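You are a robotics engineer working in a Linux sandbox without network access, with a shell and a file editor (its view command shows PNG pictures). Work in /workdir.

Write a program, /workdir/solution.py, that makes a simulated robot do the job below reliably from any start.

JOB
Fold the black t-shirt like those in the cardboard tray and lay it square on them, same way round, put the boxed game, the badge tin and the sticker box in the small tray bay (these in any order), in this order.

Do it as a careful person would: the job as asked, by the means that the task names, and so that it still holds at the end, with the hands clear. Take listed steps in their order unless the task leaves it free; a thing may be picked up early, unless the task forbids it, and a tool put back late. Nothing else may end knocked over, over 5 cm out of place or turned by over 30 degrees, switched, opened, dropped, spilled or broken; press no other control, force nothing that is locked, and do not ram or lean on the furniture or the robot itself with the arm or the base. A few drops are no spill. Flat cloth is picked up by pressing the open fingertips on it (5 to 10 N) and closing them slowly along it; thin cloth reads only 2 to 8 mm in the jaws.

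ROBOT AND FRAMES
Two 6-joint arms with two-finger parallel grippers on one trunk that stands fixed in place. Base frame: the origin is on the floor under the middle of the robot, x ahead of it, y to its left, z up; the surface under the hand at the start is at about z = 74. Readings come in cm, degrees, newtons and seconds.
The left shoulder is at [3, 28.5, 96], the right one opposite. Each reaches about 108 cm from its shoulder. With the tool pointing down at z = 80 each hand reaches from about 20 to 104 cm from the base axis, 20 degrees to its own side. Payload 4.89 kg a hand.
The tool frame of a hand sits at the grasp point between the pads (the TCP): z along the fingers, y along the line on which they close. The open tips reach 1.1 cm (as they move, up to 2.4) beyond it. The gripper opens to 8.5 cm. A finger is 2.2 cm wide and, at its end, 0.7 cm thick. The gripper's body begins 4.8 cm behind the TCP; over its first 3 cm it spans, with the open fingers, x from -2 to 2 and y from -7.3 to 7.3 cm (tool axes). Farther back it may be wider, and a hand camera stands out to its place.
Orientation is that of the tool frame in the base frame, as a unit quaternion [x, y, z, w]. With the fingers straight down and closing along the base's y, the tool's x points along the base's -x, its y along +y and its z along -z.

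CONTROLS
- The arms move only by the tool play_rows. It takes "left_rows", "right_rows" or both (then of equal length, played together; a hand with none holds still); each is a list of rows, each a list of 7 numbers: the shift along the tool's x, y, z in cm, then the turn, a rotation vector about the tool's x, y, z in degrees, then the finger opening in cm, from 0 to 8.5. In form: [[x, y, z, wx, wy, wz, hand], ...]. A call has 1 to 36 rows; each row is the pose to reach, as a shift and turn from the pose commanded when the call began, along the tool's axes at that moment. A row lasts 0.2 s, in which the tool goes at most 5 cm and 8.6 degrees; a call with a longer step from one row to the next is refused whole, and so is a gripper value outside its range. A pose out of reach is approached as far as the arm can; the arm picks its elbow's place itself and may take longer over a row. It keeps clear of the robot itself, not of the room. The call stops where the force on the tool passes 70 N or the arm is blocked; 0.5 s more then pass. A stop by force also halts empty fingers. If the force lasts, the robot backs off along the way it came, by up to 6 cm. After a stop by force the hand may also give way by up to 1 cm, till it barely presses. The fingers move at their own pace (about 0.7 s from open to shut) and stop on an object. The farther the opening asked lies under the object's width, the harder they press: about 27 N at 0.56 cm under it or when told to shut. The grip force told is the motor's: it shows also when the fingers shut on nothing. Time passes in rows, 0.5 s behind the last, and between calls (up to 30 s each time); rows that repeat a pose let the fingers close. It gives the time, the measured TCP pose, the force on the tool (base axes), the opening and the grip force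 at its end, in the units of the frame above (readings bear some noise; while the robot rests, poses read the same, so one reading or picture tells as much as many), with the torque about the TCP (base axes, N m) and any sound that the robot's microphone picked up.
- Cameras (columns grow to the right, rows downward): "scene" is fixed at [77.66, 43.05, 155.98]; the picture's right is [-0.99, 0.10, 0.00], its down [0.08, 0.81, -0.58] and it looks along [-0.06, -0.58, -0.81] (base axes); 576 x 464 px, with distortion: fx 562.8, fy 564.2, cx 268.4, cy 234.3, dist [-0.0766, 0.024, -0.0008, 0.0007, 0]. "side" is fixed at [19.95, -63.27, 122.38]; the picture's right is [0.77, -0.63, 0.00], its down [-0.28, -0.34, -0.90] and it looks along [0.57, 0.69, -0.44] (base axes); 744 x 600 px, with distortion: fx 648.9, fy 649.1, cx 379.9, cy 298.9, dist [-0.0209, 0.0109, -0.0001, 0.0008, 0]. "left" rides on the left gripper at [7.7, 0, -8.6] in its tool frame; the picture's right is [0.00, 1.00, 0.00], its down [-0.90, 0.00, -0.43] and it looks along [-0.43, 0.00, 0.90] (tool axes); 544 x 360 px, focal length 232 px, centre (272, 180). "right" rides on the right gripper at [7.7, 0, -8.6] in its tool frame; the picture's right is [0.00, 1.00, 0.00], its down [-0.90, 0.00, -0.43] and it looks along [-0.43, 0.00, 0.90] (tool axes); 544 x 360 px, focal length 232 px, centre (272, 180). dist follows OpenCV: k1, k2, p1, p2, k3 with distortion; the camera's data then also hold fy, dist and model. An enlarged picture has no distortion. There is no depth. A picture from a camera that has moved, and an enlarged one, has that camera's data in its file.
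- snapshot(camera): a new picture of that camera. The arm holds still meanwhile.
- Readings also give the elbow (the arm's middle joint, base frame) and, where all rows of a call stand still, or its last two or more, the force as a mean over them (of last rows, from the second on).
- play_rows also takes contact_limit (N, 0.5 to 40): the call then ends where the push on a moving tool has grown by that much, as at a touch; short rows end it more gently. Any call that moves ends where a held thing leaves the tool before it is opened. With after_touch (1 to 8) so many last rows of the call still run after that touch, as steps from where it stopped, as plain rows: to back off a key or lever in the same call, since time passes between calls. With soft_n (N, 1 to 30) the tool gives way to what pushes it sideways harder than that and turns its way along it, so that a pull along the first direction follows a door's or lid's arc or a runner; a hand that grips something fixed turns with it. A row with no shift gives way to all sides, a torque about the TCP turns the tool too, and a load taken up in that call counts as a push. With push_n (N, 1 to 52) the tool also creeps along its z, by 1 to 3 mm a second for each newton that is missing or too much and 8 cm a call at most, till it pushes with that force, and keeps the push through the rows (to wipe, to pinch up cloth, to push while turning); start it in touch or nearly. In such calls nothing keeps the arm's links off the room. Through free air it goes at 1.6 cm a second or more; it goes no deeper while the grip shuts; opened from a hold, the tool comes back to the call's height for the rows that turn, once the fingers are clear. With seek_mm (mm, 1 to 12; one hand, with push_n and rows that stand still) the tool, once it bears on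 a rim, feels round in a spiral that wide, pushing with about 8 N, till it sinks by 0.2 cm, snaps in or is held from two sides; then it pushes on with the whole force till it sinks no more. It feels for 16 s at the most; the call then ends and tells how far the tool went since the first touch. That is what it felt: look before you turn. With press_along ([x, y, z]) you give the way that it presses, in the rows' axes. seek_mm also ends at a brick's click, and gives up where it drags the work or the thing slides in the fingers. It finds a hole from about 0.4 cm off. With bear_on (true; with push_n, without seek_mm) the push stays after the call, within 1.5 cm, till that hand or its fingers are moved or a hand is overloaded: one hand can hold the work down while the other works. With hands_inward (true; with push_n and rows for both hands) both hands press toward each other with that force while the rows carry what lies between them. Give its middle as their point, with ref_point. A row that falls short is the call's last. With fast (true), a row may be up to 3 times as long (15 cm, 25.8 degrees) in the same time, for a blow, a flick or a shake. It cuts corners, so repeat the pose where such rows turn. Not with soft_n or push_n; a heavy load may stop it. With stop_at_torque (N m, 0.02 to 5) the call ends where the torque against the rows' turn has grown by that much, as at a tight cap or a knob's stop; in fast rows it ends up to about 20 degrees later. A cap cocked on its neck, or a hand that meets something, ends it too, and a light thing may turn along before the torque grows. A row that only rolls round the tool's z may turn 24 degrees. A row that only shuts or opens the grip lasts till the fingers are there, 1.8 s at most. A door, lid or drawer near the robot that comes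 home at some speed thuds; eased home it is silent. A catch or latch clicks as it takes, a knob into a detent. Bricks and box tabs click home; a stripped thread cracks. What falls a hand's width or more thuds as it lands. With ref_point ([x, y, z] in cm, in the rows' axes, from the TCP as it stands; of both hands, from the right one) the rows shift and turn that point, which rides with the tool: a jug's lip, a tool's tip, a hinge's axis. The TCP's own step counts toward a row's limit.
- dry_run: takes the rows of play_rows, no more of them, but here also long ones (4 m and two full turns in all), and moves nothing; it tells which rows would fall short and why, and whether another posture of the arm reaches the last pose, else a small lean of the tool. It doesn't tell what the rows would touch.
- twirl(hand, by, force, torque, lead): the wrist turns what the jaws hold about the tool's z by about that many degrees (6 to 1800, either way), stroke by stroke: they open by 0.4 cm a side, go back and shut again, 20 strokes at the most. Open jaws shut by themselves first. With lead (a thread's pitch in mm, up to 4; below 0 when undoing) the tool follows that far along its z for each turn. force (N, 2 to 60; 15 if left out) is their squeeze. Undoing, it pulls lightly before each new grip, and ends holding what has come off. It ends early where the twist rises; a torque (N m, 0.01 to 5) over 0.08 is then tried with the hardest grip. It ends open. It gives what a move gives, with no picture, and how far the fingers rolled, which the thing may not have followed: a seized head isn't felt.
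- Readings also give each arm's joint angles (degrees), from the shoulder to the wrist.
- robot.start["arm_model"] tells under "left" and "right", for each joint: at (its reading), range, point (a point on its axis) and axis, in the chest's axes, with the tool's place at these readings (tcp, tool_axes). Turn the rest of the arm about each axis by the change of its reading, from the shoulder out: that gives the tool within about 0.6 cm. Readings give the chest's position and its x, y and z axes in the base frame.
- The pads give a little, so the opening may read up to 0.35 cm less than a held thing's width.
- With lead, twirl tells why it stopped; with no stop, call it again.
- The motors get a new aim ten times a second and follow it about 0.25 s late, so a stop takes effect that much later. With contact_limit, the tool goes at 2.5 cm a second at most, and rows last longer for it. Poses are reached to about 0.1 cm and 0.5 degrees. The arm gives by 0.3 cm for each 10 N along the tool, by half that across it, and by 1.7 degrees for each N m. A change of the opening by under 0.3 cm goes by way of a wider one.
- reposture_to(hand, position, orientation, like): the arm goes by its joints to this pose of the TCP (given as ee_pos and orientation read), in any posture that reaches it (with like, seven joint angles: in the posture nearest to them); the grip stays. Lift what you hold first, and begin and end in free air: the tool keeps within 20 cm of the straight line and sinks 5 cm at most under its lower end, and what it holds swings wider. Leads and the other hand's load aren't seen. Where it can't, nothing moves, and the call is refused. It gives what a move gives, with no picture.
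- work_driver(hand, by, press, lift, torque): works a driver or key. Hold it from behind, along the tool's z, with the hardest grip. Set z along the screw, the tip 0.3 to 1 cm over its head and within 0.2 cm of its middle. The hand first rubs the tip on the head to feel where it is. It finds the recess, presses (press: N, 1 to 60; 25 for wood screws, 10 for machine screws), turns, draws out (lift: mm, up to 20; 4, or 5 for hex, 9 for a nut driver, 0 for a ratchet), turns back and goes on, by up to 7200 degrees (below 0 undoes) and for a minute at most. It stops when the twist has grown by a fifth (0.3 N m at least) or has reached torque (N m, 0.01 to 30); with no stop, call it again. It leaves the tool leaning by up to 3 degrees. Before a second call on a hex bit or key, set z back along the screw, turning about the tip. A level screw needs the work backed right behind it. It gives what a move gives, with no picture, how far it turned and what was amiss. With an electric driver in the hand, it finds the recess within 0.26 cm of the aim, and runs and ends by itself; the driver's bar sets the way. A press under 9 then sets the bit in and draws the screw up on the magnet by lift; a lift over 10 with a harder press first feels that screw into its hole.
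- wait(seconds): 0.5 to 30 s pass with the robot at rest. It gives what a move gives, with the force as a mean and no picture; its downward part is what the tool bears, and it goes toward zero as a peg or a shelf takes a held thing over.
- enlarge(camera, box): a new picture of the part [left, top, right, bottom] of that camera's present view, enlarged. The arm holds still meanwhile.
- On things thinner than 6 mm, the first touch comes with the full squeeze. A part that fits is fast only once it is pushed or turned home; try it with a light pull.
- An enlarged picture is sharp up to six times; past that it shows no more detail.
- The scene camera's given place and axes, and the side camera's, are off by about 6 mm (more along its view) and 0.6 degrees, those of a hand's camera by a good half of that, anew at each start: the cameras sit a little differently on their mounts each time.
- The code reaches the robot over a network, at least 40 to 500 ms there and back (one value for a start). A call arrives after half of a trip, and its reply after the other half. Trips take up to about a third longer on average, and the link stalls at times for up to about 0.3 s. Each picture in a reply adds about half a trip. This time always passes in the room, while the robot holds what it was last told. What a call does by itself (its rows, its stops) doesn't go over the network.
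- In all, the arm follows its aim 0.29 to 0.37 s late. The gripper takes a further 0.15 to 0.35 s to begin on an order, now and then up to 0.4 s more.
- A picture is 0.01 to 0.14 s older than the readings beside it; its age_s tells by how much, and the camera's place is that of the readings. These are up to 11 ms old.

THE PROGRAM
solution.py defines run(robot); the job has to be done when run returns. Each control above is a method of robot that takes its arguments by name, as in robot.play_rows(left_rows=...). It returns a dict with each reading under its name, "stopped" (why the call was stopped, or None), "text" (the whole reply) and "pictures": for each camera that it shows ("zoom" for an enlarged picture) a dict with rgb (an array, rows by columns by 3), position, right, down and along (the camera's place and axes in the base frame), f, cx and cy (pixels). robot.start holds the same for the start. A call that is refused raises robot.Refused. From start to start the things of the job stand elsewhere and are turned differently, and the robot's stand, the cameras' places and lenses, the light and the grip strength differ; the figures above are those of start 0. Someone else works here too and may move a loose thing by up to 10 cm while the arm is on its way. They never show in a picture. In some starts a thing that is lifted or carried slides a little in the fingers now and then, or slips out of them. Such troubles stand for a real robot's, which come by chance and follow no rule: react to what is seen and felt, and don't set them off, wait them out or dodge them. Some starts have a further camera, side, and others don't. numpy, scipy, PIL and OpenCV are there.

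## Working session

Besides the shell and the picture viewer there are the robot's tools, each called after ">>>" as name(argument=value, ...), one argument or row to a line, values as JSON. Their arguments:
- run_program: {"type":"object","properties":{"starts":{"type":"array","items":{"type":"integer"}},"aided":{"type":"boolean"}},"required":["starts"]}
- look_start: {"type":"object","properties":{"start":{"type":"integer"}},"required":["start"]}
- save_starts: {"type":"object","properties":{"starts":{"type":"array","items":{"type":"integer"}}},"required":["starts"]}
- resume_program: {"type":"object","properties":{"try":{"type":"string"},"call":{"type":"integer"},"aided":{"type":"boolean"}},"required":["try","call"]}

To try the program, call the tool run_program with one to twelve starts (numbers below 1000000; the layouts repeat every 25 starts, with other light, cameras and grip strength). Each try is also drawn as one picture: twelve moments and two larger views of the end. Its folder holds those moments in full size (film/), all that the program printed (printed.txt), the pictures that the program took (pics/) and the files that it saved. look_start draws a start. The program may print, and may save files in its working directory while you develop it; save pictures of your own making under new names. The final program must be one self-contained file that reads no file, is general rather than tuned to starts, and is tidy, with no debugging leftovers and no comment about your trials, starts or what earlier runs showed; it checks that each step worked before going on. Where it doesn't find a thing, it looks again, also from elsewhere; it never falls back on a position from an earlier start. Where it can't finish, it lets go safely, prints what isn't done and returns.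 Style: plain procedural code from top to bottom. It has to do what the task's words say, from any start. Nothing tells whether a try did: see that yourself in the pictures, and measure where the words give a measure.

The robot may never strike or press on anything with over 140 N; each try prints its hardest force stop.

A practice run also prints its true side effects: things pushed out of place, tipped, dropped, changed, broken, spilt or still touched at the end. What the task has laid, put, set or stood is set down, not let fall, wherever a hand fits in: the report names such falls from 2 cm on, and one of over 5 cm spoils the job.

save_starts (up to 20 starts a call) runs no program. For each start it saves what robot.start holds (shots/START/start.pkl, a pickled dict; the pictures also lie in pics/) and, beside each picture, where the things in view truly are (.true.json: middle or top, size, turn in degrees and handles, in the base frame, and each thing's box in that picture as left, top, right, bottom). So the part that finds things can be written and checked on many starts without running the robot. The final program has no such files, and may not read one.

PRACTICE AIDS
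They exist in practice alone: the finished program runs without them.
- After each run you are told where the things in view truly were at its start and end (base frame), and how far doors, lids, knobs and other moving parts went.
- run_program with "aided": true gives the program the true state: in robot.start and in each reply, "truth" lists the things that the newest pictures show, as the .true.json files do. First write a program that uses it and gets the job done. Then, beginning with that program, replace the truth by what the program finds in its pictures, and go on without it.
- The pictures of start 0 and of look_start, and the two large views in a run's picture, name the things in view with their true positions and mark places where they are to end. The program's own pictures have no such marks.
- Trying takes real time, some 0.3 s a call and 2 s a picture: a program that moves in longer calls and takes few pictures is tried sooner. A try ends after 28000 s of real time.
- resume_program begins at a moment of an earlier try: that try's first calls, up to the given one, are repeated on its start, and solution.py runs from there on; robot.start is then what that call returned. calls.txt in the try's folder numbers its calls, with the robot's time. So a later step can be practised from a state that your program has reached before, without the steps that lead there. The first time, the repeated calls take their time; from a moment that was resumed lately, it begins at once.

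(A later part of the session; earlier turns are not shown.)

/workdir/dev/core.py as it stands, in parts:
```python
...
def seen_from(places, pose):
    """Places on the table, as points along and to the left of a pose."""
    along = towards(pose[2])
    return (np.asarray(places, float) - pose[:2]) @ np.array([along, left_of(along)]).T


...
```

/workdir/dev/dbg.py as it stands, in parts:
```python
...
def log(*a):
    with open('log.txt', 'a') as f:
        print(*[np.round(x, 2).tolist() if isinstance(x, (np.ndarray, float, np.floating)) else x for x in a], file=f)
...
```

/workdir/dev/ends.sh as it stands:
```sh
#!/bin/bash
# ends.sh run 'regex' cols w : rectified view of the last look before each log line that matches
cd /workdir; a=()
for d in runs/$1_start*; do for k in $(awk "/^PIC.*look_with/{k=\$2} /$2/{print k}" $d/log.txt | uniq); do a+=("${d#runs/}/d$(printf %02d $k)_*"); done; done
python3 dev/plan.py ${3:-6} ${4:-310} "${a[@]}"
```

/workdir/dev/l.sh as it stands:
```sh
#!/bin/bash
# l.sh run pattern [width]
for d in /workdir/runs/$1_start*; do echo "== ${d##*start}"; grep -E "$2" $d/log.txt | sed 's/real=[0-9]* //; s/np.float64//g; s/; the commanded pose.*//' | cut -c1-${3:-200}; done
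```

>>> run_program(
  starts=[500,502,503,507,512,513,515,516,518,519,521,524],
  aided=true,
)

```text
start 500: the program ran to its end; ended at 381 s after 159 calls; force stops 0; side effects: none; picture: runs/024_start500/film.png
truly, at the start (base frame, cm): black t-shirt middle [48.8, -30.5, 77.2], its own corners (two of the hem, then the upper outer ends) [[40.9, -31.0, 74.1], [48.1, -30.1, 74.1], [53.8, -40.4, 74.1], [43.3, -22.9, 74.1]], the middle of its top edge [57.2, -32.7, 74.5], 20% lying open; boxed game middle [85.4, 2.4, 77.7], turned 88.0 degrees; small tray bay top [65.3, -0.1, 74.4], turned -88.0 degrees; badge tin middle [78.1, 2.7, 75.3], turned 51.0 degrees; sticker box middle [77.3, 14.5, 75.5], turned 102.0 degrees; air blower middle [45.0, 24.5, 79.1], turned -90.0 degrees; grey washing tub middle [91.6, -26.4, 78.2], turned -95.0 degrees; swab tube middle [38.0, 24.5, 77.8], turned -90.0 degrees; contact fluid bottle middle [45.0, 32.0, 77.5], turned -90.0 degrees; folded black t-shirt middle [44.0, -1.3, 77.5], turned -87.0 degrees; care caddy middle [62.6, 32.0, 75.5], turned -90.0 degrees; stall tray middle [50.3, -0.6, 75.4], turned -88.0 degrees; folded black t-shirt middle [45.1, -0.7, 75.4], turned -89.0 degrees; contact eraser middle [38.0, 32.0, 76.3], turned -90.0 degrees; screen spray bottle middle [45.0, 39.5, 79.0], turned -90.0 degrees; green nozzle cap middle [34.7, 28.3, 74.9], turned 90.0 degrees
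truly, at the end (base frame, cm): black t-shirt middle [42.4, -1.4, 79.9], its own corners (two of the hem, then the upper outer ends) [[49.6, 6.9, 79.4], [48.5, -9.0, 78.7], [46.4, 1.1, 80.1], [46.2, -0.9, 79.8]], the middle of its top edge [55.2, -2.8, 78.7], 31% lying open; boxed game middle [65.5, -7.2, 78.1], turned 3.0 degrees; small tray bay top [65.2, -0.1, 74.4], turned -88.0 degrees; badge tin middle [65.1, -1.6, 75.7], turned -87.0 degrees; sticker box middle [64.8, 8.3, 75.9], turned -87.0 degrees; stall tray middle [50.3, -0.6, 75.4], turned -88.0 degrees; folded black t-shirt middle [44.0, -1.3, 77.5], turned -87.0 degrees; folded black t-shirt middle [45.1, -0.7, 75.4], turned -89.0 degrees

start 502: the program ran to its end; ended at 831 s after 336 calls; force stops 0; side effects: none; picture: runs/024_start502/film.png
truly, at the start (base frame, cm): black t-shirt middle [43.2, -32.4, 77.2], its own corners (two of the hem, then the upper outer ends) [[51.1, -31.9, 74.1], [43.9, -32.9, 74.1], [38.3, -22.6, 74.1], [48.7, -40.1, 74.1]], the middle of its top edge [34.8, -30.3, 74.5], 20% lying open; boxed game middle [71.5, -13.6, 77.7], turned -75.0 degrees; small tray bay top [60.4, 5.3, 74.4], turned -85.0 degrees; badge tin middle [75.5, 7.6, 75.3], turned -64.0 degrees; sticker box middle [75.9, -0.4, 75.5], turned 46.0 degrees; care caddy middle [57.6, 32.0, 75.5], turned -90.0 degrees; air blower middle [40.0, 24.5, 79.1], turned -90.0 degrees; contact fluid bottle middle [40.0, 32.0, 77.5], turned -90.0 degrees; care kit leaflet middle [93.9, 22.0, 87.3], turned -90.0 degrees; screen spray bottle middle [40.0, 39.5, 79.0], turned -90.0 degrees; stall tray middle [45.5, 4.1, 75.4], turned -85.0 degrees; folded black t-shirt middle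 [39.2, 3.1, 77.5], turned -84.0 degrees; folded black t-shirt middle [40.4, 3.9, 75.4], turned -87.0 degrees
truly, at the end (base frame, cm): black t-shirt middle [37.7, 3.1, 80.0], its own corners (two of the hem, then the upper outer ends) [[45.2, 13.7, 78.3], [45.3, -2.6, 79.9], [42.6, 2.9, 80.1], [42.1, 9.2, 80.9]], the middle of its top edge [47.7, 3.5, 78.7], 29% lying open; boxed game middle [61.3, -1.7, 78.1], turned 3.0 degrees; small tray bay top [60.4, 5.3, 74.4], turned -85.0 degrees; badge tin middle [59.8, 13.9, 75.7], turned -148.0 degrees; sticker box middle [62.2, 7.9, 77.0], turned 23.0 degrees; stall tray middle [45.5, 4.1, 75.4], turned -85.0 degrees; folded black t-shirt middle [39.2, 3.1, 77.5], turned -84.0 degrees; folded black t-shirt middle [40.4, 3.9, 75.4], turned -87.0 degrees; care kit leaflet middle [93.9, 22.0, 87.3], turned -90.0 degrees
Beginning the t-shirt again: forced drop

start 503: the program ran to its end; ended at 820 s after 313 calls; force stops 0; side effects: none; picture: runs/024_start503/film.png
truly, at the start (base frame, cm): black t-shirt middle [43.2, -27.4, 77.2], its own corners (two of the hem, then the upper outer ends) [[51.1, -26.9, 74.1], [43.9, -27.9, 74.1], [38.3, -17.6, 74.1], [48.7, -35.1, 74.1]], the middle of its top edge [34.8, -25.3, 74.5], 20% lying open; boxed game middle [76.5, 11.8, 77.7], turned 97.0 degrees; small tray bay top [59.6, 4.7, 74.4], turned -92.0 degrees; badge tin middle [74.7, 2.7, 75.3], turned 59.0 degrees; sticker box middle [72.6, -7.5, 75.5], turned 125.0 degrees; air blower middle [40.0, 29.5, 79.1], turned -90.0 degrees; folded black t-shirt middle [38.3, 5.1, 77.5], turned -91.0 degrees; stall tray middle [44.6, 5.3, 75.4], turned -92.0 degrees; folded black t-shirt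 middle [39.3, 5.3, 75.4], turned -94.0 degrees; care caddy middle [57.6, 37.0, 75.5], turned -90.0 degrees; swab tube middle [33.0, 29.5, 77.8], turned -90.0 degrees; contact fluid bottle middle [40.0, 37.0, 77.5], turned -90.0 degrees; contact eraser middle [33.0, 37.0, 76.3], turned -90.0 degrees; screen spray bottle middle [40.0, 44.5, 79.0], turned -90.0 degrees; green nozzle cap middle [29.7, 33.3, 74.9], turned 90.0 degrees; blue cap middle [26.5, 29.5, 75.4], turned 90.0 degrees
truly, at the end (base frame, cm): black t-shirt middle [36.7, 5.1, 80.1], its own corners (two of the hem, then the upper outer ends) [[42.2, 12.2, 79.2], [43.1, 0.0, 78.7], [43.1, 5.2, 80.6], [43.1, 4.8, 78.6]], the middle of its top edge [49.3, 4.8, 78.7], 29% lying open; boxed game middle [59.9, 11.4, 78.1], turned -2.0 degrees; small tray bay top [59.5, 4.7, 74.4], turned -92.0 degrees; badge tin middle [59.2, 5.8, 75.7], turned -25.0 degrees; sticker box middle [59.2, -3.8, 75.9], turned 87.0 degrees; stall tray middle [44.5, 5.3, 75.4], turned -92.0 degrees; folded black t-shirt middle [38.2, 5.1, 77.5], turned -91.0 degrees; folded black t-shirt middle [39.2, 5.3, 75.4], turned -94.0 degrees
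Beginning the t-shirt again: forced drop

start 507: the program ran to its end; ended at 501 s after 202 calls; force stops 0; side effects: none; picture: runs/024_start507/film.png
truly, at the start (base frame, cm): black t-shirt middle [48.2, -37.4, 77.2], its own corners (two of the hem, then the upper outer ends) [[56.1, -36.9, 74.1], [48.9, -37.9, 74.1], [43.3, -27.6, 74.1], [53.7, -45.1, 74.1]], the middle of its top edge [39.8, -35.3, 74.5], 20% lying open; boxed game middle [84.3, -5.6, 77.7], turned 85.0 degrees; small tray bay top [65.3, -7.1, 74.4], turned -100.0 degrees; badge tin middle [82.4, 12.6, 75.3], turned 168.0 degrees; sticker box middle [78.1, -13.8, 75.5], turned -145.0 degrees; air blower middle [45.0, 19.5, 79.1], turned -90.0 degrees; swab tube middle [38.0, 19.5, 77.8], turned -90.0 degrees; contact fluid bottle middle [45.0, 27.0, 77.5], turned -90.0 degrees; folded black t-shirt middle [44.3, -3.9, 77.5], turned -99.0 degrees; care caddy middle [62.6, 27.0, 75.5], turned -90.0 degrees; folded black t-shirt middle [45.3, -4.3, 75.4], turned -101.0 degrees; stall tray middle [50.6, -4.5, 75.4], turned -100.0 degrees; contact eraser middle [38.0, 27.0, 76.3], turned -90.0 degrees; screen spray bottle middle [45.0, 34.5, 79.0], turned -90.0 degrees; green nozzle cap middle [34.7, 23.3, 74.9], turned 90.0 degrees; blue cap middle [31.5, 19.5, 75.4], turned 90.0 degrees
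truly, at the end (base frame, cm): black t-shirt middle [42.6, -3.6, 80.0], its own corners (two of the hem, then the upper outer ends) [[50.7, 3.2, 78.7], [47.7, -11.9, 79.2], [46.9, -5.6, 79.8], [48.2, -2.4, 79.0]], the middle of its top edge [54.7, -3.5, 78.7], 30% lying open; boxed game middle [66.6, 0.3, 78.1], turned 168.0 degrees; small tray bay top [65.3, -7.1, 74.4], turned -100.0 degrees; badge tin middle [65.5, -5.4, 75.7], turned 93.0 degrees; sticker box middle [63.8, -15.0, 76.2], turned -12.0 degrees; air blower middle [45.0, 19.5, 79.1], turned -90.0 degrees; contact fluid bottle middle [45.0, 27.0, 77.5], turned -90.0 degrees; swab tube middle [38.0, 19.5, 77.8], turned -90.0 degrees; screen spray bottle middle [45.0, 34.5, 79.0], turned -90.0 degrees; contact eraser middle [38.0, 27.0, 76.3], turned -90.0 degrees; key brush middle [38.0, 34.5, 77.8], turned -90.0 degrees; care caddy middle [62.6, 27.0, 75.5], turned -90.0 degrees; green nozzle cap middle [34.7, 23.3, 74.9], turned 90.0 degrees; blue cap middle [31.5, 19.5, 75.4], turned 90.0 degrees; purple cap middle [31.5, 27.0, 74.8], turned 90.0 degrees; stall tray middle [50.6, -4.5, 75.4], turned -100.0 degrees

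start 512: the program ran to its end; ended at 378 s after 168 calls; force stops 0; side effects: none; picture: runs/024_start512/film.png
truly, at the start (base frame, cm): black t-shirt middle [53.8, -15.6, 77.2], its own corners (two of the hem, then the upper outer ends) [[45.9, -16.1, 74.1], [53.1, -15.1, 74.1], [58.7, -25.4, 74.1], [48.3, -7.9, 74.1]], the middle of its top edge [62.2, -17.7, 74.5], 20% lying open; boxed game middle [81.2, 15.9, 77.7], turned -64.0 degrees; small tray bay top [70.4, 15.3, 74.4], turned -94.0 degrees; badge tin middle [83.5, 2.2, 75.3], turned 24.0 degrees; sticker box middle [87.3, 26.9, 75.5], turned 45.0 degrees; air blower middle [50.0, 39.5, 79.1], turned -90.0 degrees; contact fluid bottle middle [50.0, 47.0, 77.5], turned -90.0 degrees; screen spray bottle middle [50.0, 54.5, 79.0], turned -90.0 degrees; care caddy middle [67.6, 47.0, 75.5], turned -90.0 degrees; swab tube middle [43.0, 39.5, 77.8], turned -90.0 degrees; contact eraser middle [43.0, 47.0, 76.3], turned -90.0 degrees; key brush middle [43.0, 54.5, 77.8], turned -90.0 degrees; green nozzle cap middle [39.7, 43.3, 74.9], turned 90.0 degrees; blue cap middle [36.5, 39.5, 75.4], turned 90.0 degrees; purple cap middle [36.5, 47.0, 74.8], turned 90.0 degrees; folded black t-shirt middle [49.2, 16.3, 77.5], turned -93.0 degrees
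truly, at the end (base frame, cm): black t-shirt middle [50.0, 15.7, 79.8], its own corners (two of the hem, then the upper outer ends) [[57.8, 24.5, 80.1], [50.3, 8.1, 80.2], [57.2, 12.1, 79.3], [56.1, 17.1, 78.6]], the middle of its top edge [61.0, 14.7, 76.4], 31% lying open; boxed game middle [69.7, 7.6, 78.1], turned 177.0 degrees; small tray bay top [70.4, 15.3, 74.4], turned -94.0 degrees; badge tin middle [70.1, 13.1, 75.7], turned -50.0 degrees; sticker box middle [70.7, 23.5, 77.0], turned 153.0 degrees; stall tray middle [55.5, 16.4, 75.4], turned -94.0 degrees; folded black t-shirt middle [49.1, 16.3, 77.5], turned -93.0 degrees; folded black t-shirt middle [50.1, 16.4, 75.4], turned -95.0 degrees

start 513: the program ran to its end; ended at 335 s after 158 calls; force stops 0; side effects: none; picture: runs/024_start513/film.png
truly, at the start (base frame, cm): black t-shirt middle [48.8, -20.6, 77.2], its own corners (two of the hem, then the upper outer ends) [[40.9, -21.1, 74.1], [48.1, -20.1, 74.1], [53.7, -30.4, 74.1], [43.3, -12.9, 74.1]], the middle of its top edge [57.2, -22.7, 74.5], 20% lying open; boxed game middle [76.2, 16.4, 77.7], turned -77.0 degrees; small tray bay top [63.7, 7.0, 74.4], turned -90.0 degrees; badge tin middle [78.0, -0.8, 75.3], turned -33.0 degrees; sticker box middle [82.3, 29.8, 75.5], turned -42.0 degrees; key brush middle [38.0, 49.5, 77.8], turned -90.0 degrees; screen spray bottle middle [45.0, 49.5, 79.0], turned -90.0 degrees; yellow screw cap middle [31.5, 49.5, 74.8], turned 90.0 degrees; contact eraser middle [38.0, 42.0, 76.3], turned -90.0 degrees; contact fluid bottle middle [45.0, 42.0, 77.5], turned -90.0 degrees; purple cap middle [31.5, 42.0, 74.8], turned 90.0 degrees; green nozzle cap middle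 [34.7, 38.3, 74.9], turned 90.0 degrees; swab tube middle [38.0, 34.5, 77.8], turned -90.0 degrees; black thumb nut middle [66.3, -62.0, 79.2], turned -90.0 degrees; grey washing tub middle [96.1, -7.6, 78.2], turned -87.0 degrees; air blower middle [45.0, 34.5, 79.1], turned -90.0 degrees
truly, at the end (base frame, cm): black t-shirt middle [41.4, 6.7, 80.2], its own corners (two of the hem, then the upper outer ends) [[50.5, 14.6, 78.7], [46.9, 3.8, 80.2], [46.2, 2.2, 81.3], [43.3, 7.4, 81.3]], the middle of its top edge [52.1, 8.1, 78.7], 28% lying open; boxed game middle [63.3, 14.3, 78.1], turned -176.0 degrees; small tray bay top [63.7, 7.0, 74.4], turned -90.0 degrees; badge tin middle [63.3, 8.3, 75.7], turned 56.0 degrees; sticker box middle [63.4, -1.8, 75.9], turned -89.0 degrees; stall tray middle [48.7, 6.9, 75.4], turned -90.0 degrees; folded black t-shirt middle [42.4, 6.5, 77.5], turned -89.0 degrees; folded black t-shirt middle [43.4, 6.9, 75.4], turned -91.0 degrees

start 515: the program ran to its end; ended at 322 s after 155 calls; force stops 0; side effects: stall tin was dropped, not set down; badge tin was let fall 8 cm into its place; picture: runs/024_start515/film.png
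truly, at the start (base frame, cm): black t-shirt middle [43.8, -35.6, 77.2], its own corners (two of the hem, then the upper outer ends) [[35.9, -36.1, 74.1], [43.1, -35.1, 74.1], [48.7, -45.4, 74.1], [38.3, -27.9, 74.1]], the middle of its top edge [52.2, -37.7, 74.5], 20% lying open; boxed game middle [77.6, 15.4, 77.7], turned 170.0 degrees; small tray bay top [59.4, -6.2, 74.4], turned -91.0 degrees; badge tin middle [78.5, 3.2, 75.3], turned 44.0 degrees; sticker box middle [73.8, -16.9, 75.5], turned 29.0 degrees; air blower middle [40.0, 19.5, 79.1], turned -90.0 degrees; care caddy middle [57.6, 27.0, 75.5], turned -90.0 degrees; contact fluid bottle middle [40.0, 27.0, 77.5], turned -90.0 degrees; swab tube middle [33.0, 19.5, 77.8], turned -90.0 degrees; screen spray bottle middle [40.0, 34.5, 79.0], turned -90.0 degrees; stall tray middle [44.4, -5.9, 75.4], turned -91.0 degrees; folded black t-shirt middle [38.1, -6.2, 77.5], turned -90.0 degrees; contact eraser middle [33.0, 27.0, 76.3], turned -90.0 degrees; folded black t-shirt middle [39.1, -5.9, 75.4], turned -93.0 degrees; green nozzle cap middle [29.7, 23.3, 74.9], turned 90.0 degrees; key brush middle [33.0, 34.5, 77.8], turned -90.0 degrees
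truly, at the end (base frame, cm): black t-shirt middle [36.8, -5.7, 80.2], its own corners (two of the hem, then the upper outer ends) [[42.9, 3.9, 78.7], [43.3, -10.8, 79.8], [41.6, -4.6, 80.9], [42.7, -5.3, 80.5]], the middle of its top edge [48.0, -6.6, 78.7], 27% lying open; boxed game middle [58.8, 1.1, 78.1], turned 86.0 degrees; small tray bay top [59.4, -6.2, 74.4], turned -91.0 degrees; badge tin middle [60.9, -4.0, 76.8], turned 76.0 degrees; sticker box middle [58.5, -13.3, 75.9], turned 89.0 degrees; air blower middle [40.0, 19.5, 79.1], turned -90.0 degrees; contact fluid bottle middle [40.0, 27.0, 77.5], turned -90.0 degrees; swab tube middle [33.0, 19.5, 77.8], turned -90.0 degrees; screen spray bottle middle [40.0, 34.5, 79.0], turned -90.0 degrees; contact eraser middle [33.0, 27.0, 76.3], turned -90.0 degrees; key brush middle [33.0, 34.5, 77.8], turned -90.0 degrees; care caddy middle [57.6, 27.0, 75.5], turned -90.0 degrees; green nozzle cap middle [29.7, 23.3, 74.9], turned 90.0 degrees; blue cap middle [26.5, 19.5, 75.4], turned 90.0 degrees; stall tray middle [44.4, -5.9, 75.4], turned -91.0 degrees; purple cap middle [26.5, 27.0, 74.8], turned 90.0 degrees

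start 516: the program ran to its end; ended at 377 s after 159 calls; force stops 0; side effects: none; picture: runs/024_start516/film.png
truly, at the start (base frame, cm): black t-shirt middle [48.8, -25.6, 77.2], its own corners (two of the hem, then the upper outer ends) [[40.9, -26.1, 74.1], [48.1, -25.1, 74.1], [53.7, -35.4, 74.1], [43.3, -17.9, 74.1]], the middle of its top edge [57.2, -27.7, 74.5], 20% lying open; boxed game middle [79.4, -0.4, 77.7], turned 44.0 degrees; small tray bay top [66.3, 10.2, 74.4], turned -79.0 degrees; badge tin middle [82.1, 25.2, 75.3], turned 168.0 degrees; sticker box middle [82.1, 12.7, 75.5], turned -162.0 degrees; care caddy middle [62.6, 37.0, 75.5], turned -90.0 degrees; contact fluid bottle middle [45.0, 37.0, 77.5], turned -90.0 degrees; screen spray bottle middle [45.0, 44.5, 79.0], turned -90.0 degrees; air blower middle [45.0, 29.5, 79.1], turned -90.0 degrees; swab tube middle [38.0, 29.5, 77.8], turned -90.0 degrees; contact eraser middle [38.0, 37.0, 76.3], turned -90.0 degrees; grey washing tub middle [91.7, -20.0, 78.2], turned -89.0 degrees; green nozzle cap middle [34.7, 33.3, 74.9], turned 90.0 degrees; blue cap middle [31.5, 29.5, 75.4], turned 90.0 degrees; folded black t-shirt middle [45.4, 5.7, 77.5], turned -78.0 degrees; stall tray middle [51.5, 7.4, 75.4], turned -79.0 degrees
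truly, at the end (base frame, cm): black t-shirt middle [44.6, 5.9, 79.9], its own corners (two of the hem, then the upper outer ends) [[49.5, 15.1, 79.0], [49.7, 1.9, 79.7], [53.2, 2.8, 79.9], [49.3, 7.6, 79.9]], the middle of its top edge [56.2, 10.8, 78.6], 30% lying open; boxed game middle [67.8, 3.1, 78.1], turned 101.0 degrees; small tray bay top [66.3, 10.2, 74.4], turned -79.0 degrees; badge tin middle [66.1, 11.0, 75.7], turned 109.0 degrees; sticker box middle [65.0, 17.0, 75.9], turned -168.0 degrees; stall tray middle [51.5, 7.4, 75.4], turned -79.0 degrees; folded black t-shirt middle [45.4, 5.7, 77.5], turned -78.0 degrees; care kit leaflet middle [98.9, 27.0, 87.3], turned -90.0 degrees; folded black t-shirt middle [46.5, 7.0, 75.4], turned -81.0 degrees; care caddy middle [62.6, 37.0, 75.5], turned -90.0 degrees

start 518: the program ran to its end; ended at 375 s after 153 calls; force stops 0; side effects: stall tin was dropped, not set down; badge tin was let fall 8 cm into its place; picture: runs/024_start518/film.png
truly, at the start (base frame, cm): black t-shirt middle [43.8, -25.6, 77.2], its own corners (two of the hem, then the upper outer ends) [[35.9, -26.1, 74.1], [43.1, -25.1, 74.1], [48.7, -35.4, 74.1], [38.3, -17.9, 74.1]], the middle of its top edge [52.2, -27.7, 74.5], 20% lying open; boxed game middle [78.3, 19.7, 77.7], turned -165.0 degrees; small tray bay top [63.3, 3.6, 74.4], turned -92.0 degrees; badge tin middle [78.8, 10.7, 75.3], turned 32.0 degrees; sticker box middle [74.5, -3.9, 75.5], turned -66.0 degrees; care caddy middle [57.6, 37.0, 75.5], turned -90.0 degrees; folded black t-shirt middle [42.0, 4.0, 77.5], turned -91.0 degrees; air blower middle [40.0, 29.5, 79.1], turned -90.0 degrees; stall tray middle [48.3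, 4.2, 75.4], turned -92.0 degrees; care kit leaflet middle [93.9, 27.0, 87.3], turned -90.0 degrees; folded black t-shirt middle [43.0, 4.2, 75.4], turned -94.0 degrees; contact fluid bottle middle [40.0, 37.0, 77.5], turned -90.0 degrees; screen spray bottle middle [40.0, 44.5, 79.0], turned -90.0 degrees
truly, at the end (base frame, cm): black t-shirt middle [40.5, 4.4, 80.0], its own corners (two of the hem, then the upper outer ends) [[47.2, 10.4, 80.2], [47.6, -2.9, 79.7], [45.8, -0.1, 80.8], [46.9, 5.6, 79.1]], the middle of its top edge [51.7, 5.3, 78.7], 28% lying open; boxed game middle [64.2, 11.4, 78.1], turned 87.0 degrees; small tray bay top [63.3, 3.6, 74.4], turned -92.0 degrees; badge tin middle [66.4, 5.3, 76.8], turned -88.0 degrees; sticker box middle [63.4, -4.3, 75.9], turned -3.0 degrees; stall tray middle [48.3, 4.2, 75.4], turned -92.0 degrees; folded black t-shirt middle [41.9, 4.0, 77.5], turned -91.0 degrees; folded black t-shirt middle [42.9, 4.2, 75.4], turned -94.0 degrees; grey washing tub middle [92.4, -11.3, 78.2], turned -91.0 degrees

start 519: the program ran to its end; ended at 692 s after 303 calls; force stops 0; side effects: stall game was dropped, not set down; boxed game was let fall 5 cm into its place; picture: runs/024_start519/film.png
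truly, at the start (base frame, cm): black t-shirt middle [48.8, -35.6, 77.2], its own corners (two of the hem, then the upper outer ends) [[40.9, -36.1, 74.1], [48.1, -35.1, 74.1], [53.7, -45.4, 74.1], [43.3, -27.9, 74.1]], the middle of its top edge [57.2, -37.7, 74.5], 20% lying open; boxed game middle [79.6, 9.6, 77.7], turned -74.0 degrees; small tray bay top [68.3, -5.4, 74.4], turned -89.0 degrees; badge tin middle [79.9, -18.9, 75.3], turned -4.0 degrees; sticker box middle [81.1, 0.7, 75.5], turned 90.0 degrees; air blower middle [45.0, 19.5, 79.1], turned -90.0 degrees; swab tube middle [38.0, 19.5, 77.8], turned -90.0 degrees; contact fluid bottle middle [45.0, 27.0, 77.5], turned -90.0 degrees; care caddy middle [62.6, 27.0, 75.5], turned -90.0 degrees; folded black t-shirt middle [47.0, -6.2, 77.5], turned -88.0 degrees; screen spray bottle middle [45.0, 34.5, 79.0], turned -90.0 degrees; contact eraser middle [38.0, 27.0, 76.3], turned -90.0 degrees; folded black t-shirt middle [48.0, -5.7, 75.4], turned -90.0 degrees; stall tray middle [53.3, -5.7, 75.4], turned -89.0 degrees; green nozzle cap middle [34.7, 23.3, 74.9], turned 90.0 degrees; blue cap middle [31.5, 19.5, 75.4], turned 90.0 degrees
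truly, at the end (base frame, cm): black t-shirt middle [46.4, -6.3, 79.9], its own corners (two of the hem, then the upper outer ends) [[54.6, 3.0, 78.7], [52.8, -12.9, 78.8], [51.7, -11.4, 79.3], [52.9, -2.2, 79.1]], the middle of its top edge [59.0, -4.8, 78.3], 31% lying open; boxed game middle [65.7, 3.2, 76.9], turned -86.0 degrees; small tray bay top [68.3, -5.4, 74.4], turned -89.0 degrees; badge tin middle [68.3, -7.2, 75.7], turned 86.0 degrees; sticker box middle [68.4, -13.4, 75.9], turned 1.0 degrees; air blower middle [45.0, 19.5, 79.1], turned -90.0 degrees; contact fluid bottle middle [45.0, 27.0, 77.5], turned -90.0 degrees; swab tube middle [38.0, 19.5, 77.8], turned -90.0 degrees; screen spray bottle middle [45.0, 34.5, 79.0], turned -90.0 degrees; contact eraser middle [38.0, 27.0, 76.3], turned -90.0 degrees; key brush middle [38.0, 34.5, 77.8], turned -90.0 degrees; care caddy middle [62.6, 27.0, 75.5], turned -90.0 degrees; green nozzle cap middle [34.7, 23.3, 74.9], turned 90.0 degrees; blue cap middle [31.5, 19.5, 75.4], turned 90.0 degrees; stall tray middle [53.3, -5.7, 75.4], turned -89.0 degrees; purple cap middle [31.5, 27.0, 74.8], turned 90.0 degrees
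Beginning the t-shirt again: forced drop

start 521: the program ran to its end; ended at 332 s after 157 calls; force stops 0; side effects: none; picture: runs/024_start521/film.png
truly, at the start (base frame, cm): black t-shirt middle [53.8, -15.6, 77.2], its own corners (two of the hem, then the upper outer ends) [[45.9, -16.1, 74.1], [53.1, -15.1, 74.1], [58.7, -25.4, 74.1], [48.3, -7.9, 74.1]], the middle of its top edge [62.2, -17.7, 74.5], 20% lying open; boxed game middle [87.2, 28.2, 77.7], turned 137.0 degrees; small tray bay top [70.1, 20.8, 74.4], turned -90.0 degrees; badge tin middle [85.9, 15.8, 75.3], turned 73.0 degrees; sticker box middle [76.6, -1.3, 75.5], turned -94.0 degrees; air blower middle [50.0, 39.5, 79.1], turned -90.0 degrees; contact fluid bottle middle [50.0, 47.0, 77.5], turned -90.0 degrees; care caddy middle [67.6, 47.0, 75.5], turned -90.0 degrees; swab tube middle [43.0, 39.5, 77.8], turned -90.0 degrees; screen spray bottle middle [50.0, 54.5, 79.0], turned -90.0 degrees; folded black t-shirt middle [48.8, 20.4, 77.5], turned -89.0 degrees; contact eraser middle [43.0, 47.0, 76.3], turned -90.0 degrees; stall tray middle [55.1, 20.8, 75.4], turned -90.0 degrees; folded black t-shirt middle [49.8, 20.8, 75.4], turned -92.0 degrees; key brush middle [43.0, 54.5, 77.8], turned -90.0 degrees; green nozzle cap middle [39.7, 43.3, 74.9], turned 90.0 degrees
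truly, at the end (base frame, cm): black t-shirt middle [47.3, 20.9, 80.1], its own corners (two of the hem, then the upper outer ends) [[50.4, 29.0, 79.6], [54.7, 13.9, 79.3], [54.6, 18.2, 80.6], [50.5, 24.6, 80.1]], the middle of its top edge [59.8, 23.0, 78.7], 30% lying open; boxed game middle [70.4, 28.3, 78.1], turned 90.0 degrees; small tray bay top [70.1, 20.8, 74.4], turned -90.0 degrees; badge tin middle [70.3, 17.2, 75.7], turned -85.0 degrees; sticker box middle [72.2, 11.3, 77.0], turned -22.0 degrees; stall tray middle [55.1, 20.8, 75.4], turned -90.0 degrees; folded black t-shirt middle [48.8, 20.4, 77.5], turned -89.0 degrees; folded black t-shirt middle [49.8, 20.8, 75.4], turned -92.0 degrees; care kit leaflet middle [103.9, 37.0, 87.3], turned -90.0 degrees

start 524: the program ran to its end; ended at 302 s after 141 calls; force stops 0; side effects: badge tin was let fall 3 cm into its place; picture: runs/024_start524/film.png
truly, at the start (base frame, cm): black t-shirt middle [48.8, -30.6, 77.2], its own corners (two of the hem, then the upper outer ends) [[40.9, -31.1, 74.1], [48.1, -30.1, 74.1], [53.7, -40.4, 74.1], [43.3, -22.9, 74.1]], the middle of its top edge [57.2, -32.7, 74.5], 20% lying open; boxed game middle [83.6, 16.1, 77.7], turned 72.0 degrees; small tray bay top [65.4, 3.2, 74.4], turned -85.0 degrees; badge tin middle [79.7, 6.8, 75.3], turned -145.0 degrees; sticker box middle [77.2, -2.2, 75.5], turned -70.0 degrees; air blower middle [45.0, 24.5, 79.1], turned -90.0 degrees; contact fluid bottle middle [45.0, 32.0, 77.5], turned -90.0 degrees; swab tube middle [38.0, 24.5, 77.8], turned -90.0 degrees; care caddy middle [62.6, 32.0, 75.5], turned -90.0 degrees; screen spray bottle middle [45.0, 39.5, 79.0], turned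 -90.0 degrees; contact eraser middle [38.0, 32.0, 76.3], turned -90.0 degrees; key brush middle [38.0, 39.5, 77.8], turned -90.0 degrees; blue cap middle [31.5, 24.5, 75.4], turned 90.0 degrees; folded black t-shirt middle [44.2, 0.7, 77.5], turned -83.0 degrees; stall tray middle [50.4, 1.8, 75.4], turned -85.0 degrees; folded black t-shirt middle [45.4, 1.6, 75.4], turned -86.0 degrees
truly, at the end (base frame, cm): black t-shirt middle [44.9, -0.3, 79.7], its own corners (two of the hem, then the upper outer ends) [[50.5, 9.3, 80.3], [50.1, -10.5, 76.4], [50.4, -3.1, 78.7], [48.8, 2.9, 79.4]], the middle of its top edge [56.1, 1.7, 76.8], 31% lying open; boxed game middle [64.9, 11.0, 78.1], turned 6.0 degrees; small tray bay top [65.4, 3.2, 74.4], turned -85.0 degrees; badge tin middle [68.6, 1.2, 75.7], turned 164.0 degrees; sticker box middle [66.5, -6.2, 75.9], turned 6.0 degrees; stall tray middle [50.4, 1.8, 75.4], turned -85.0 degrees; folded black t-shirt middle [44.2, 0.7, 77.5], turned -83.0 degrees; folded black t-shirt middle [45.4, 1.6, 75.4], turned -86.0 degrees; care kit leaflet middle [98.9, 22.0, 87.3], turned -90.0 degrees
```

```bash
cd /workdir && for f in core see act; do cp dev/$f.py dev/${f}_024.py; done; dev/l.sh 024 '^(TROUBLE|packet|end |lay |spread|lift)' 100 | sed 's/^spread.*/S/; s/^lay.*/L/' | tr '\n' ' ' | sed 's/==/\n==/g'; echo; dev/ends.sh 024 '^end' 6 310; grep -h '^tray' runs/024_*/log.txt | awk '{print $5}' | sort -n | tail -3
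```

```text
== 500 S L packet [42.16, -37.88, 8.54] 23.12 17.35 391.38 end [43.2, -0.88, 3.19] [43.44, -0.79, 5.1] 24.74 20.85 1.62 99.75 [-2.41, -0.37] lift 3.0 lift 3.0 lift 3.0 lift 3.0 
== 502 S L packet [33.85, -40.68, 5.97] 20.82 18.7 375.19 TROUBLE forced drop S S S S S S S L L packet [35.37, -41.78, 1.01] 21.24 19.69 393.31 end [38.38, 3.23, 5.92] [38.6, 3.08, 7.51] 22.64 20.9 0.44 87.25 [-2.33, -0.74] lift 3.0 lift 3.0 lift 8.3 
== 503 S L packet [38.14, -30.58, -1.18] 22.0 16.92 360.94 TROUBLE forced drop S S S S L S L packet [38.63, -33.07, 6.38] 21.84 19.23 392.19 end [37.68, 5.46, -1.28] [37.99, 4.96, 4.54] 23.24 20.71 0.75 98.94 [-3.5, -0.72] lift 3.0 lift 3.0 lift 3.0 lift 3.0 
== 507 S L L packet [37.35, -42.85, 8.28] 22.4 18.64 400.56 end [43.57, -3.74, -8.52] [43.43, -3.83, -3.84] 23.4 20.36 0.19 93.75 [-3.19, 1.2] lift 3.0 lift 3.0 lift 3.0 lift 8.3 lift 8.3 lift 8.3 
== 512 S L packet [48.95, -22.6, 0.47] 23.22 18.65 410.12 end [49.45, 16.34, -3.16] [49.92, 15.74, 0.95] 24.56 21.68 8.88 103.75 [-0.54, -0.46] lift 3.0 lift 3.0 lift 3.0 lift 8.3 
== 513 S L packet [41.53, -32.16, 5.66] 21.3 18.97 384.12 end [42.05, 6.25, 1.47] [41.74, 6.59, 4.66] 21.64 19.63 1.75 98.19 [-3.48, 0.82] lift 3.0 lift 8.3 lift 8.3 lift 3.0 
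== 515 S L packet [37.05, -38.79, -2.12] 22.1 18.45 385.81 end [37.64, -6.09, -0.6] [37.13, -5.45, -2.77] 22.44 18.92 0.0 88.25 [-3.34, 1.06] lift 3.0 lift 3.0 lift 8.3 
== 516 S L packet [40.41, -35.35, 7.16] 23.32 18.28 408.88 end [44.93, 5.48, 11.46] [45.06, 6.56, 17.21] 23.52 19.12 3.31 90.38 [-1.48, 2.0] lift 3.0 lift 3.0 lift 3.0 lift 3.0 
== 518 S L L packet [38.41, -33.37, 1.32] 22.26 18.6 398.62 end [41.25, 4.18, -0.79] [41.69, 4.26, -1.03] 23.04 19.67 0.0 97.62 [-2.44, 0.24] lift 3.0 lift 3.0 lift 8.3 
== 519 S L packet [39.99, -42.98, 7.81] 22.86 17.44 380.56 TROUBLE forced drop S S S L L packet [39.76, -42.7, 7.58] 21.68 19.27 398.62 end [46.73, -6.37, 1.87] [47.48, -5.77, 5.71] 23.44 21.21 5.25 89.56 [-2.89, 0.89] lift 3.0 lift 3.0 lift 3.0 
== 521 S L packet [45.03, -27.37, -3.12] 23.3 18.02 407.94 end [48.31, 20.38, 2.03] [48.56, 20.77, 4.66] 24.1 19.31 1.12 98.06 [-1.99, 1.72] lift 3.0 lift 3.0 lift 8.3 lift 3.0 
== 524 S L packet [42.11, -36.08, 7.14] 23.66 17.85 405.56 end [44.47, 0.46, 6.67] [45.16, -0.13, 9.97] 23.96 20.86 4.0 99.94 [-0.65, -0.41] lift 3.0 lift 3.0 lift 3.0 
0.18
0.18
0.2
```

View /workdir/view/out.png

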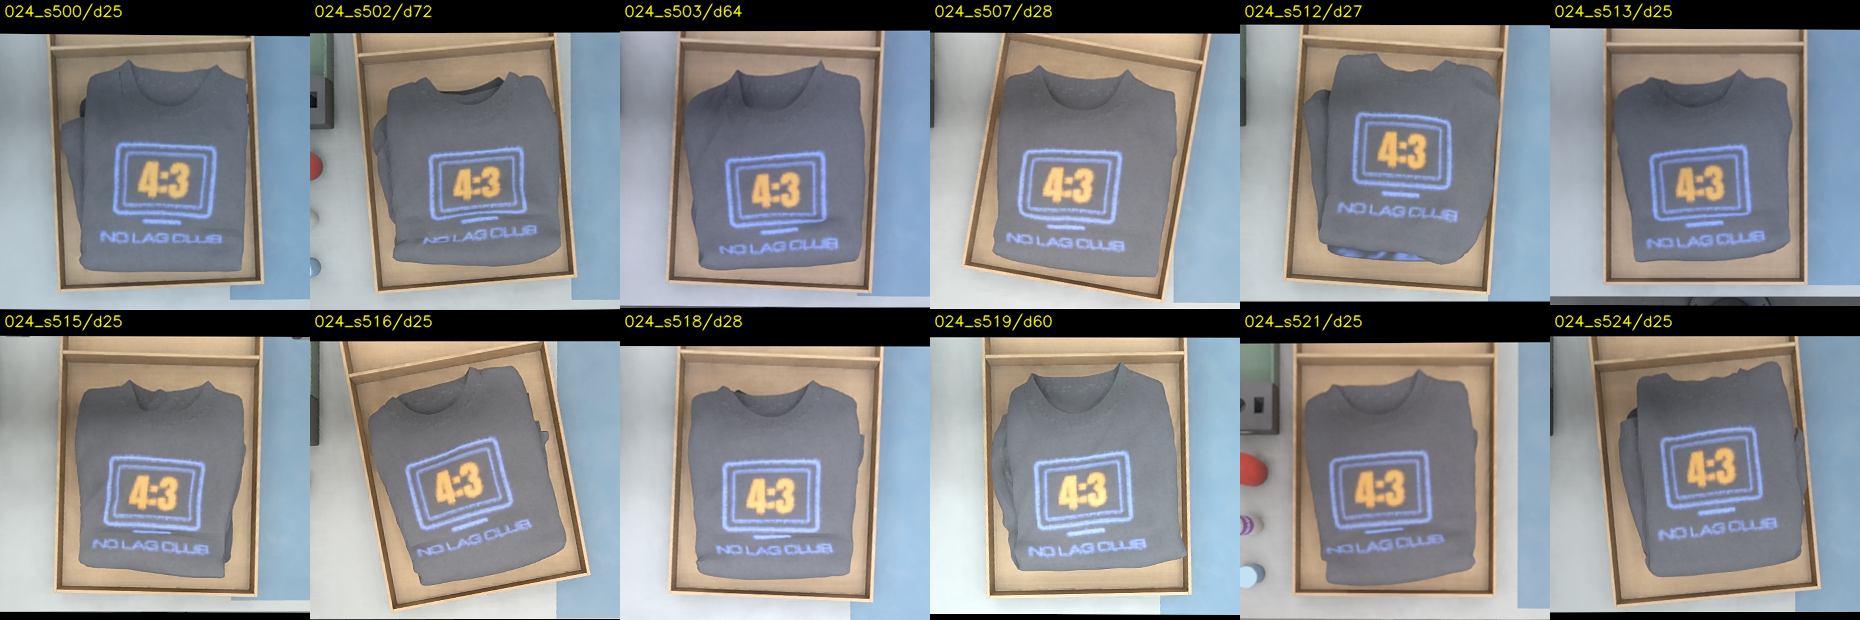

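```bash
cd /workdir && cat > dev/t10.py <<'E'
import glob,re,ast,numpy as np,sys
for f in ('core',): exec(open(f'/workdir/dev/{f}.py').read())
R=[]
for d in sorted(sum([glob.glob('/workdir/runs/'+p) for p in sys.argv[1:]],[])):
    L=open(d+'/log.txt').read().split('\n'); tr=None; far=[]; pin=[]; rec=None
    nums=lambda l:[float(x) for x in re.findall(r'-?\d+\.?\d*',l)]
    import pickle
    for l in L:
        if l.startswith('   TRUE'): v=nums(l); ptr=tr; tr=np.array(v[:15]).reshape(5,3)
        if l.startswith('flat'): axis=np.array(nums(l)[:3]); ln=nums(l)[3]; far=[]; pin=[]
        if l.startswith('far end'): far.append(nums(l))
        if l.startswith('[carry]') and far: pin.append([float(x) for x in re.findall(r' w(\S+)',l)])
        if l.startswith('PIC'): k=l.split()[1]
        if l.startswith('packet'):
            p=nums(l); a=seen_from(tr[:,:2],axis)[:,0]; b=seen_from(ptr[:,:2],axis)[:,0]; c=seen_from(p[:2],axis)[0]
            rec=[d[-3:],f'x0 {axis[0]:.0f} L {ln:.1f} before hem {b[0]:.1f} {b[1]:.1f} neck {b[4]:.1f} spots {far[0][3]:.1f} {far[1][3]:.1f} lean {far[0][5]:.0f} w {pin[0]} | after hem {a[0]:.1f} {a[1]:.1f} neck {a[4]:.1f} fold {c+p[3]/2:.1f} len {p[3]:.1f}']
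        if l.startswith('end '):
            e=nums(l); t=pickle.load(open(glob.glob(f'{d}/d{int(k):02d}_*')[0],'rb'))['truth']; s=t['folded black t-shirt']; P=np.array([*s['centre'][:2],s['yaw']+90]); t=t['black t-shirt']
            a=seen_from(np.array(t['own_corners'][:2]+[t['neck']])[:,:2],P)[:,0]
            R.append((e[-2],*rec,f'| end hem {a[0]:.1f} {a[1]:.1f} neck {a[2]:.1f} len {e[6]:.1f} w {e[7]:.1f}'))
for r in sorted(R): print(*r)
E
python dev/t10.py '023_*' '024_*'
```

```text
Traceback (most recent call last):
  File "/workdir/dev/t10.py", line 12, in <module>
    if l.startswith('[carry]') and far: pin.append([float(x) for x in re.findall(r' w(\S+)',l)])
                                                    ~~~~~^^^
ValueError: could not convert string to float: 'ould'
```

```bash
cd /workdir && sed -i "s/r' w(\\\\S+)'/r' w([0-9.]+)'/" dev/t10.py && python dev/t10.py '023_*' '024_*'
```

```text
-4.87 414 x0 23 L 43.9 before hem 41.9 41.7 neck 2.0 spots 42.2 42.4 lean 18 w [0.42, 0.42] | after hem 1.9 4.3 neck 3.3 fold 22.0 len 20.9 | end hem 8.3 3.3 neck 8.5 len 21.4 w 19.9
-3.53 406 x0 23 L 43.2 before hem 42.2 41.7 neck 1.6 spots 41.5 41.6 lean 18 w [0.32, 0.49] | after hem 2.1 2.6 neck 2.5 fold 23.0 len 21.4 | end hem 8.1 6.5 neck 9.5 len 22.4 w 20.2
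-3.5 503 x0 27 L 42.9 before hem 41.8 43.0 neck 0.8 spots 41.8 42.0 lean 9 w [0.29, 0.41] | after hem 6.6 5.3 neck 1.4 fold 22.6 len 21.8 | end hem 3.8 5.0 neck 11.0 len 23.2 w 20.7
-3.48 513 x0 29 L 42.9 before hem 41.7 41.2 neck 1.1 spots 42.5 42.2 lean 12 w [0.42, 0.35] | after hem 3.0 4.1 neck 2.1 fold 22.9 len 21.3 | end hem 8.2 4.5 neck 9.7 len 21.6 w 19.6
-3.45 408 x0 20 L 43.3 before hem 43.9 41.8 neck 1.9 spots 42.2 41.7 lean 18 w [0.47, 0.34] | after hem 1.7 3.2 neck 2.5 fold 22.5 len 21.4 | end hem 9.4 6.0 neck 9.5 len 22.3 w 20.2
-3.41 404 x0 33 L 43.8 before hem 42.9 41.8 neck 1.6 spots 42.5 42.7 lean 6 w [0.37, 0.49] | after hem 3.1 4.0 neck 2.7 fold 23.4 len 21.9 | end hem 6.0 6.2 neck 9.9 len 22.3 w 19.9
-3.34 515 x0 25 L 41.9 before hem 39.2 40.0 neck 1.1 spots 39.5 41.5 lean 6 w [0.42, 0.37] | after hem 6.9 4.0 neck 1.5 fold 23.1 len 22.1 | end hem 4.8 5.2 neck 9.9 len 22.4 w 18.9
-3.19 507 x0 25 L 43.2 before hem 42.3 40.5 neck 1.6 spots 41.8 40.9 lean 15 w [0.55, 0.37] | after hem 3.8 5.0 neck 2.0 fold 23.4 len 22.4 | end hem 5.2 4.6 neck 10.2 len 23.4 w 20.4
-3.0 405 x0 27 L 43.1 before hem 41.5 41.9 neck 2.1 spots 42.2 41.5 lean 15 w [0.61, 0.33] | after hem 2.4 3.1 neck 2.5 fold 22.6 len 21.7 | end hem 7.0 5.6 neck 9.6 len 22.5 w 19.8
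-2.89 519 x0 27 L 43.4 before hem 41.6 42.2 neck 0.6 spots 41.7 41.7 lean 27 w [0.4, 0.41] | after hem 5.3 5.2 neck 1.6 fold 23.4 len 21.7 | end hem 8.0 5.7 neck 12.1 len 23.4 w 21.2
-2.87 422 x0 30 L 43.0 before hem 41.8 40.5 neck 0.6 spots 41.3 40.7 lean 6 w [0.26, 0.3] | after hem 7.1 5.4 neck 1.2 fold 23.8 len 23.2 | end hem 5.1 5.2 neck 11.8 len 25.0 w 20.6
-2.71 423 x0 27 L 43.4 before hem 42.5 41.4 neck 1.1 spots 41.7 41.6 lean 18 w [0.31, 0.28] | after hem 3.9 3.1 neck 1.9 fold 22.9 len 21.4 | end hem 8.6 5.5 neck 11.5 len 23.0 w 20.2
-2.44 518 x0 26 L 42.4 before hem 41.1 41.7 neck 1.7 spots 41.3 41.9 lean 6 w [0.43, 0.41] | after hem 3.8 3.2 neck 2.3 fold 23.2 len 22.3 | end hem 5.2 5.8 neck 9.8 len 23.0 w 19.7
-2.41 500 x0 30 L 41.6 before hem 40.2 38.9 neck 1.5 spots 40.9 40.1 lean 15 w [0.43, 0.4] | after hem 5.2 6.5 neck 1.4 fold 23.6 len 23.1 | end hem 6.0 4.1 neck 11.1 len 24.7 w 20.9
-2.33 502 x0 24 L 41.9 before hem 40.7 40.6 neck 2.0 spots 40.1 41.1 lean 15 w [0.33, 0.35] | after hem 6.4 4.0 neck 2.4 fold 22.3 len 21.2 | end hem 7.1 5.5 neck 8.5 len 22.6 w 20.9
-2.3 411 x0 26 L 41.7 before hem 39.4 39.7 neck 1.4 spots 40.6 41.2 lean 9 w [0.53, 0.5] | after hem 5.3 5.1 neck 1.6 fold 23.5 len 23.1 | end hem 4.9 5.7 neck 10.8 len 23.1 w 18.6
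-2.23 417 x0 23 L 43.4 before hem 41.8 42.4 neck 2.0 spots 42.0 42.0 lean 9 w [0.4, 0.35] | after hem 4.8 3.3 neck 2.5 fold 22.9 len 22.1 | end hem 4.3 6.4 neck 9.1 len 22.3 w 20.5
-2.0 409 x0 27 L 42.2 before hem 40.4 40.5 neck 1.4 spots 41.7 40.3 lean 12 w [0.48, 0.29] | after hem 3.8 5.6 neck 1.5 fold 23.7 len 22.9 | end hem 7.5 3.2 neck 11.5 len 23.8 w 19.5
-1.99 521 x0 33 L 42.9 before hem 40.3 40.7 neck 1.5 spots 41.6 41.1 lean 12 w [0.18, 0.46] | after hem 9.8 5.5 neck 1.5 fold 24.0 len 23.3 | end hem 1.7 5.8 neck 11.0 len 24.1 w 19.3
-1.48 516 x0 28 L 42.7 before hem 40.6 41.0 neck 1.5 spots 41.9 40.9 lean 9 w [0.32, 0.3] | after hem 4.7 5.2 neck 1.5 fold 23.7 len 23.3 | end hem 6.0 3.4 neck 11.6 len 23.5 w 19.1
-0.65 524 x0 29 L 43.1 before hem 41.2 40.4 neck 0.7 spots 41.9 41.3 lean 15 w [0.33, 0.37] | after hem 5.6 5.6 neck 1.1 fold 24.8 len 23.7 | end hem 7.3 4.5 neck 11.9 len 24.0 w 20.9
-0.54 512 x0 36 L 43.1 before hem 40.5 39.5 neck 0.4 spots 41.7 39.0 lean 12 w [0.4, 0.29] | after hem 4.7 7.2 neck 0.8 fold 24.1 len 23.2 | end hem 8.3 1.6 neck 12.0 len 24.6 w 21.7
```

```bash
cd /workdir && for s in 507; do awk '/^end /{f=1} f' runs/024_start$s/log.txt | sed 's/real=[0-9]* //; s/np.float64//g; s/; the commanded pose.*//; s/: the force on the tool changed.*//' | grep -E '^(plan|load|\[dbg|\[lower|\[carry|lift)' | cut -c1-230 | head -50; done; grep -h '^load' runs/024_*/log.txt | awk '{print $2}' | sort -n | tr '\n' ' '; echo; grep -E 'out of reach|blocked|not down' runs/024_*/log.txt | sed 's/real=[0-9]* //; s/runs.024_start//; s/.log.txt//; s/ F\[[^]]*\]//g; s/out of reach, approached as far as the arm can//' | cut -c1-250 | head -30
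```

```text
plan boxed game 4.42 right 354.72 0 5.6 [66.47, 0.1] 80.15
load 0.9 -0.2
lift 3.0
[carry] t=301.1 n=17 r:[66.5, -0.0, 8.6] e0.2 F[-0.5, -0.4, -0.7] w5.6 g23.5 
[lower] t=304.8 n=27 r:[66.5, 0.0, 5.1] e4.5 F[0.2, -0.7, 1.2] w5.6 g23.0 stopped in row 14 (right hand)
plan sticker box 6.77 right 306.07 0 5.2 [63.85, -15.18] 80.15
load 0.5 -0.4
lift 3.0
[dbg_item_drop] t=342.5 n=16 r:[70.2, -14.5, 6.9] e0.1 F[-0.3, 0.1, 0.8] w6.21 g0.1 
plan sticker box 2.5 right 364.01 0 5.2 [63.78, -15.22] 80.13
load 1.8 -0.5
lift 3.0
[carry] t=378.8 n=16 r:[63.8, -15.2, 4.9] e0.0 F[0.3, 0.4, 0.6] w5.26 g23.8 
[lower] t=382.6 n=15 r:[63.8, -15.2, 1.4] e0.8 F[-0.1, 0.0, 0.5] w5.26 g24.2 stopped in row 15 (right hand)
plan badge tin 8.75 left 0 0 4.9 [65.55, -5.36] -99.88
load 0.7 -0.0
lift 8.3
[carry] t=419.2 n=24 l:[80.3, 10.5, 10.5] e22.5 F[0.1, -0.3, 0.6] w0.0 g18.9 stopped in row 9 (left hand): the held thing left the tool
plan badge tin 7.5 left 0 0 4.9 [65.53, -5.35] -99.89
load 0.7 0.2
lift 8.3
[carry] t=453.3 n=24 l:[73.6, 2.4, 10.5] e12.6 F[0.5, -0.3, -1.0] w0.0 g19.4 stopped in row 15 (left hand): the held thing left the tool
plan badge tin 6.91 left 340 0 4.9 [65.54, -5.41] -99.95
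load 0.3 0.5
lift 8.3
[carry] t=488.0 n=21 l:[65.5, -5.2, 5.0] e0.2 F[-0.3, -1.3, -0.2] w4.83 g23.2 
[lower] t=491.8 n=15 l:[65.5, -5.4, 1.4] e0.8 F[0.3, -1.1, 0.0] w4.83 g23.5 stopped in row 14 (left hand)
-1.2 -1.1 -0.5 -0.5 -0.5 -0.3 0.0 0.0 0.2 0.2 0.2 0.2 0.3 0.3 0.4 0.4 0.5 0.5 0.5 0.5 0.6 0.6 0.6 0.7 0.7 0.7 0.7 0.8 0.8 0.9 0.9 0.9 1.0 1.0 1.0 1.0 1.1 1.1 1.1 1.1 1.3 1.5 1.8 2.3 2.3 
```

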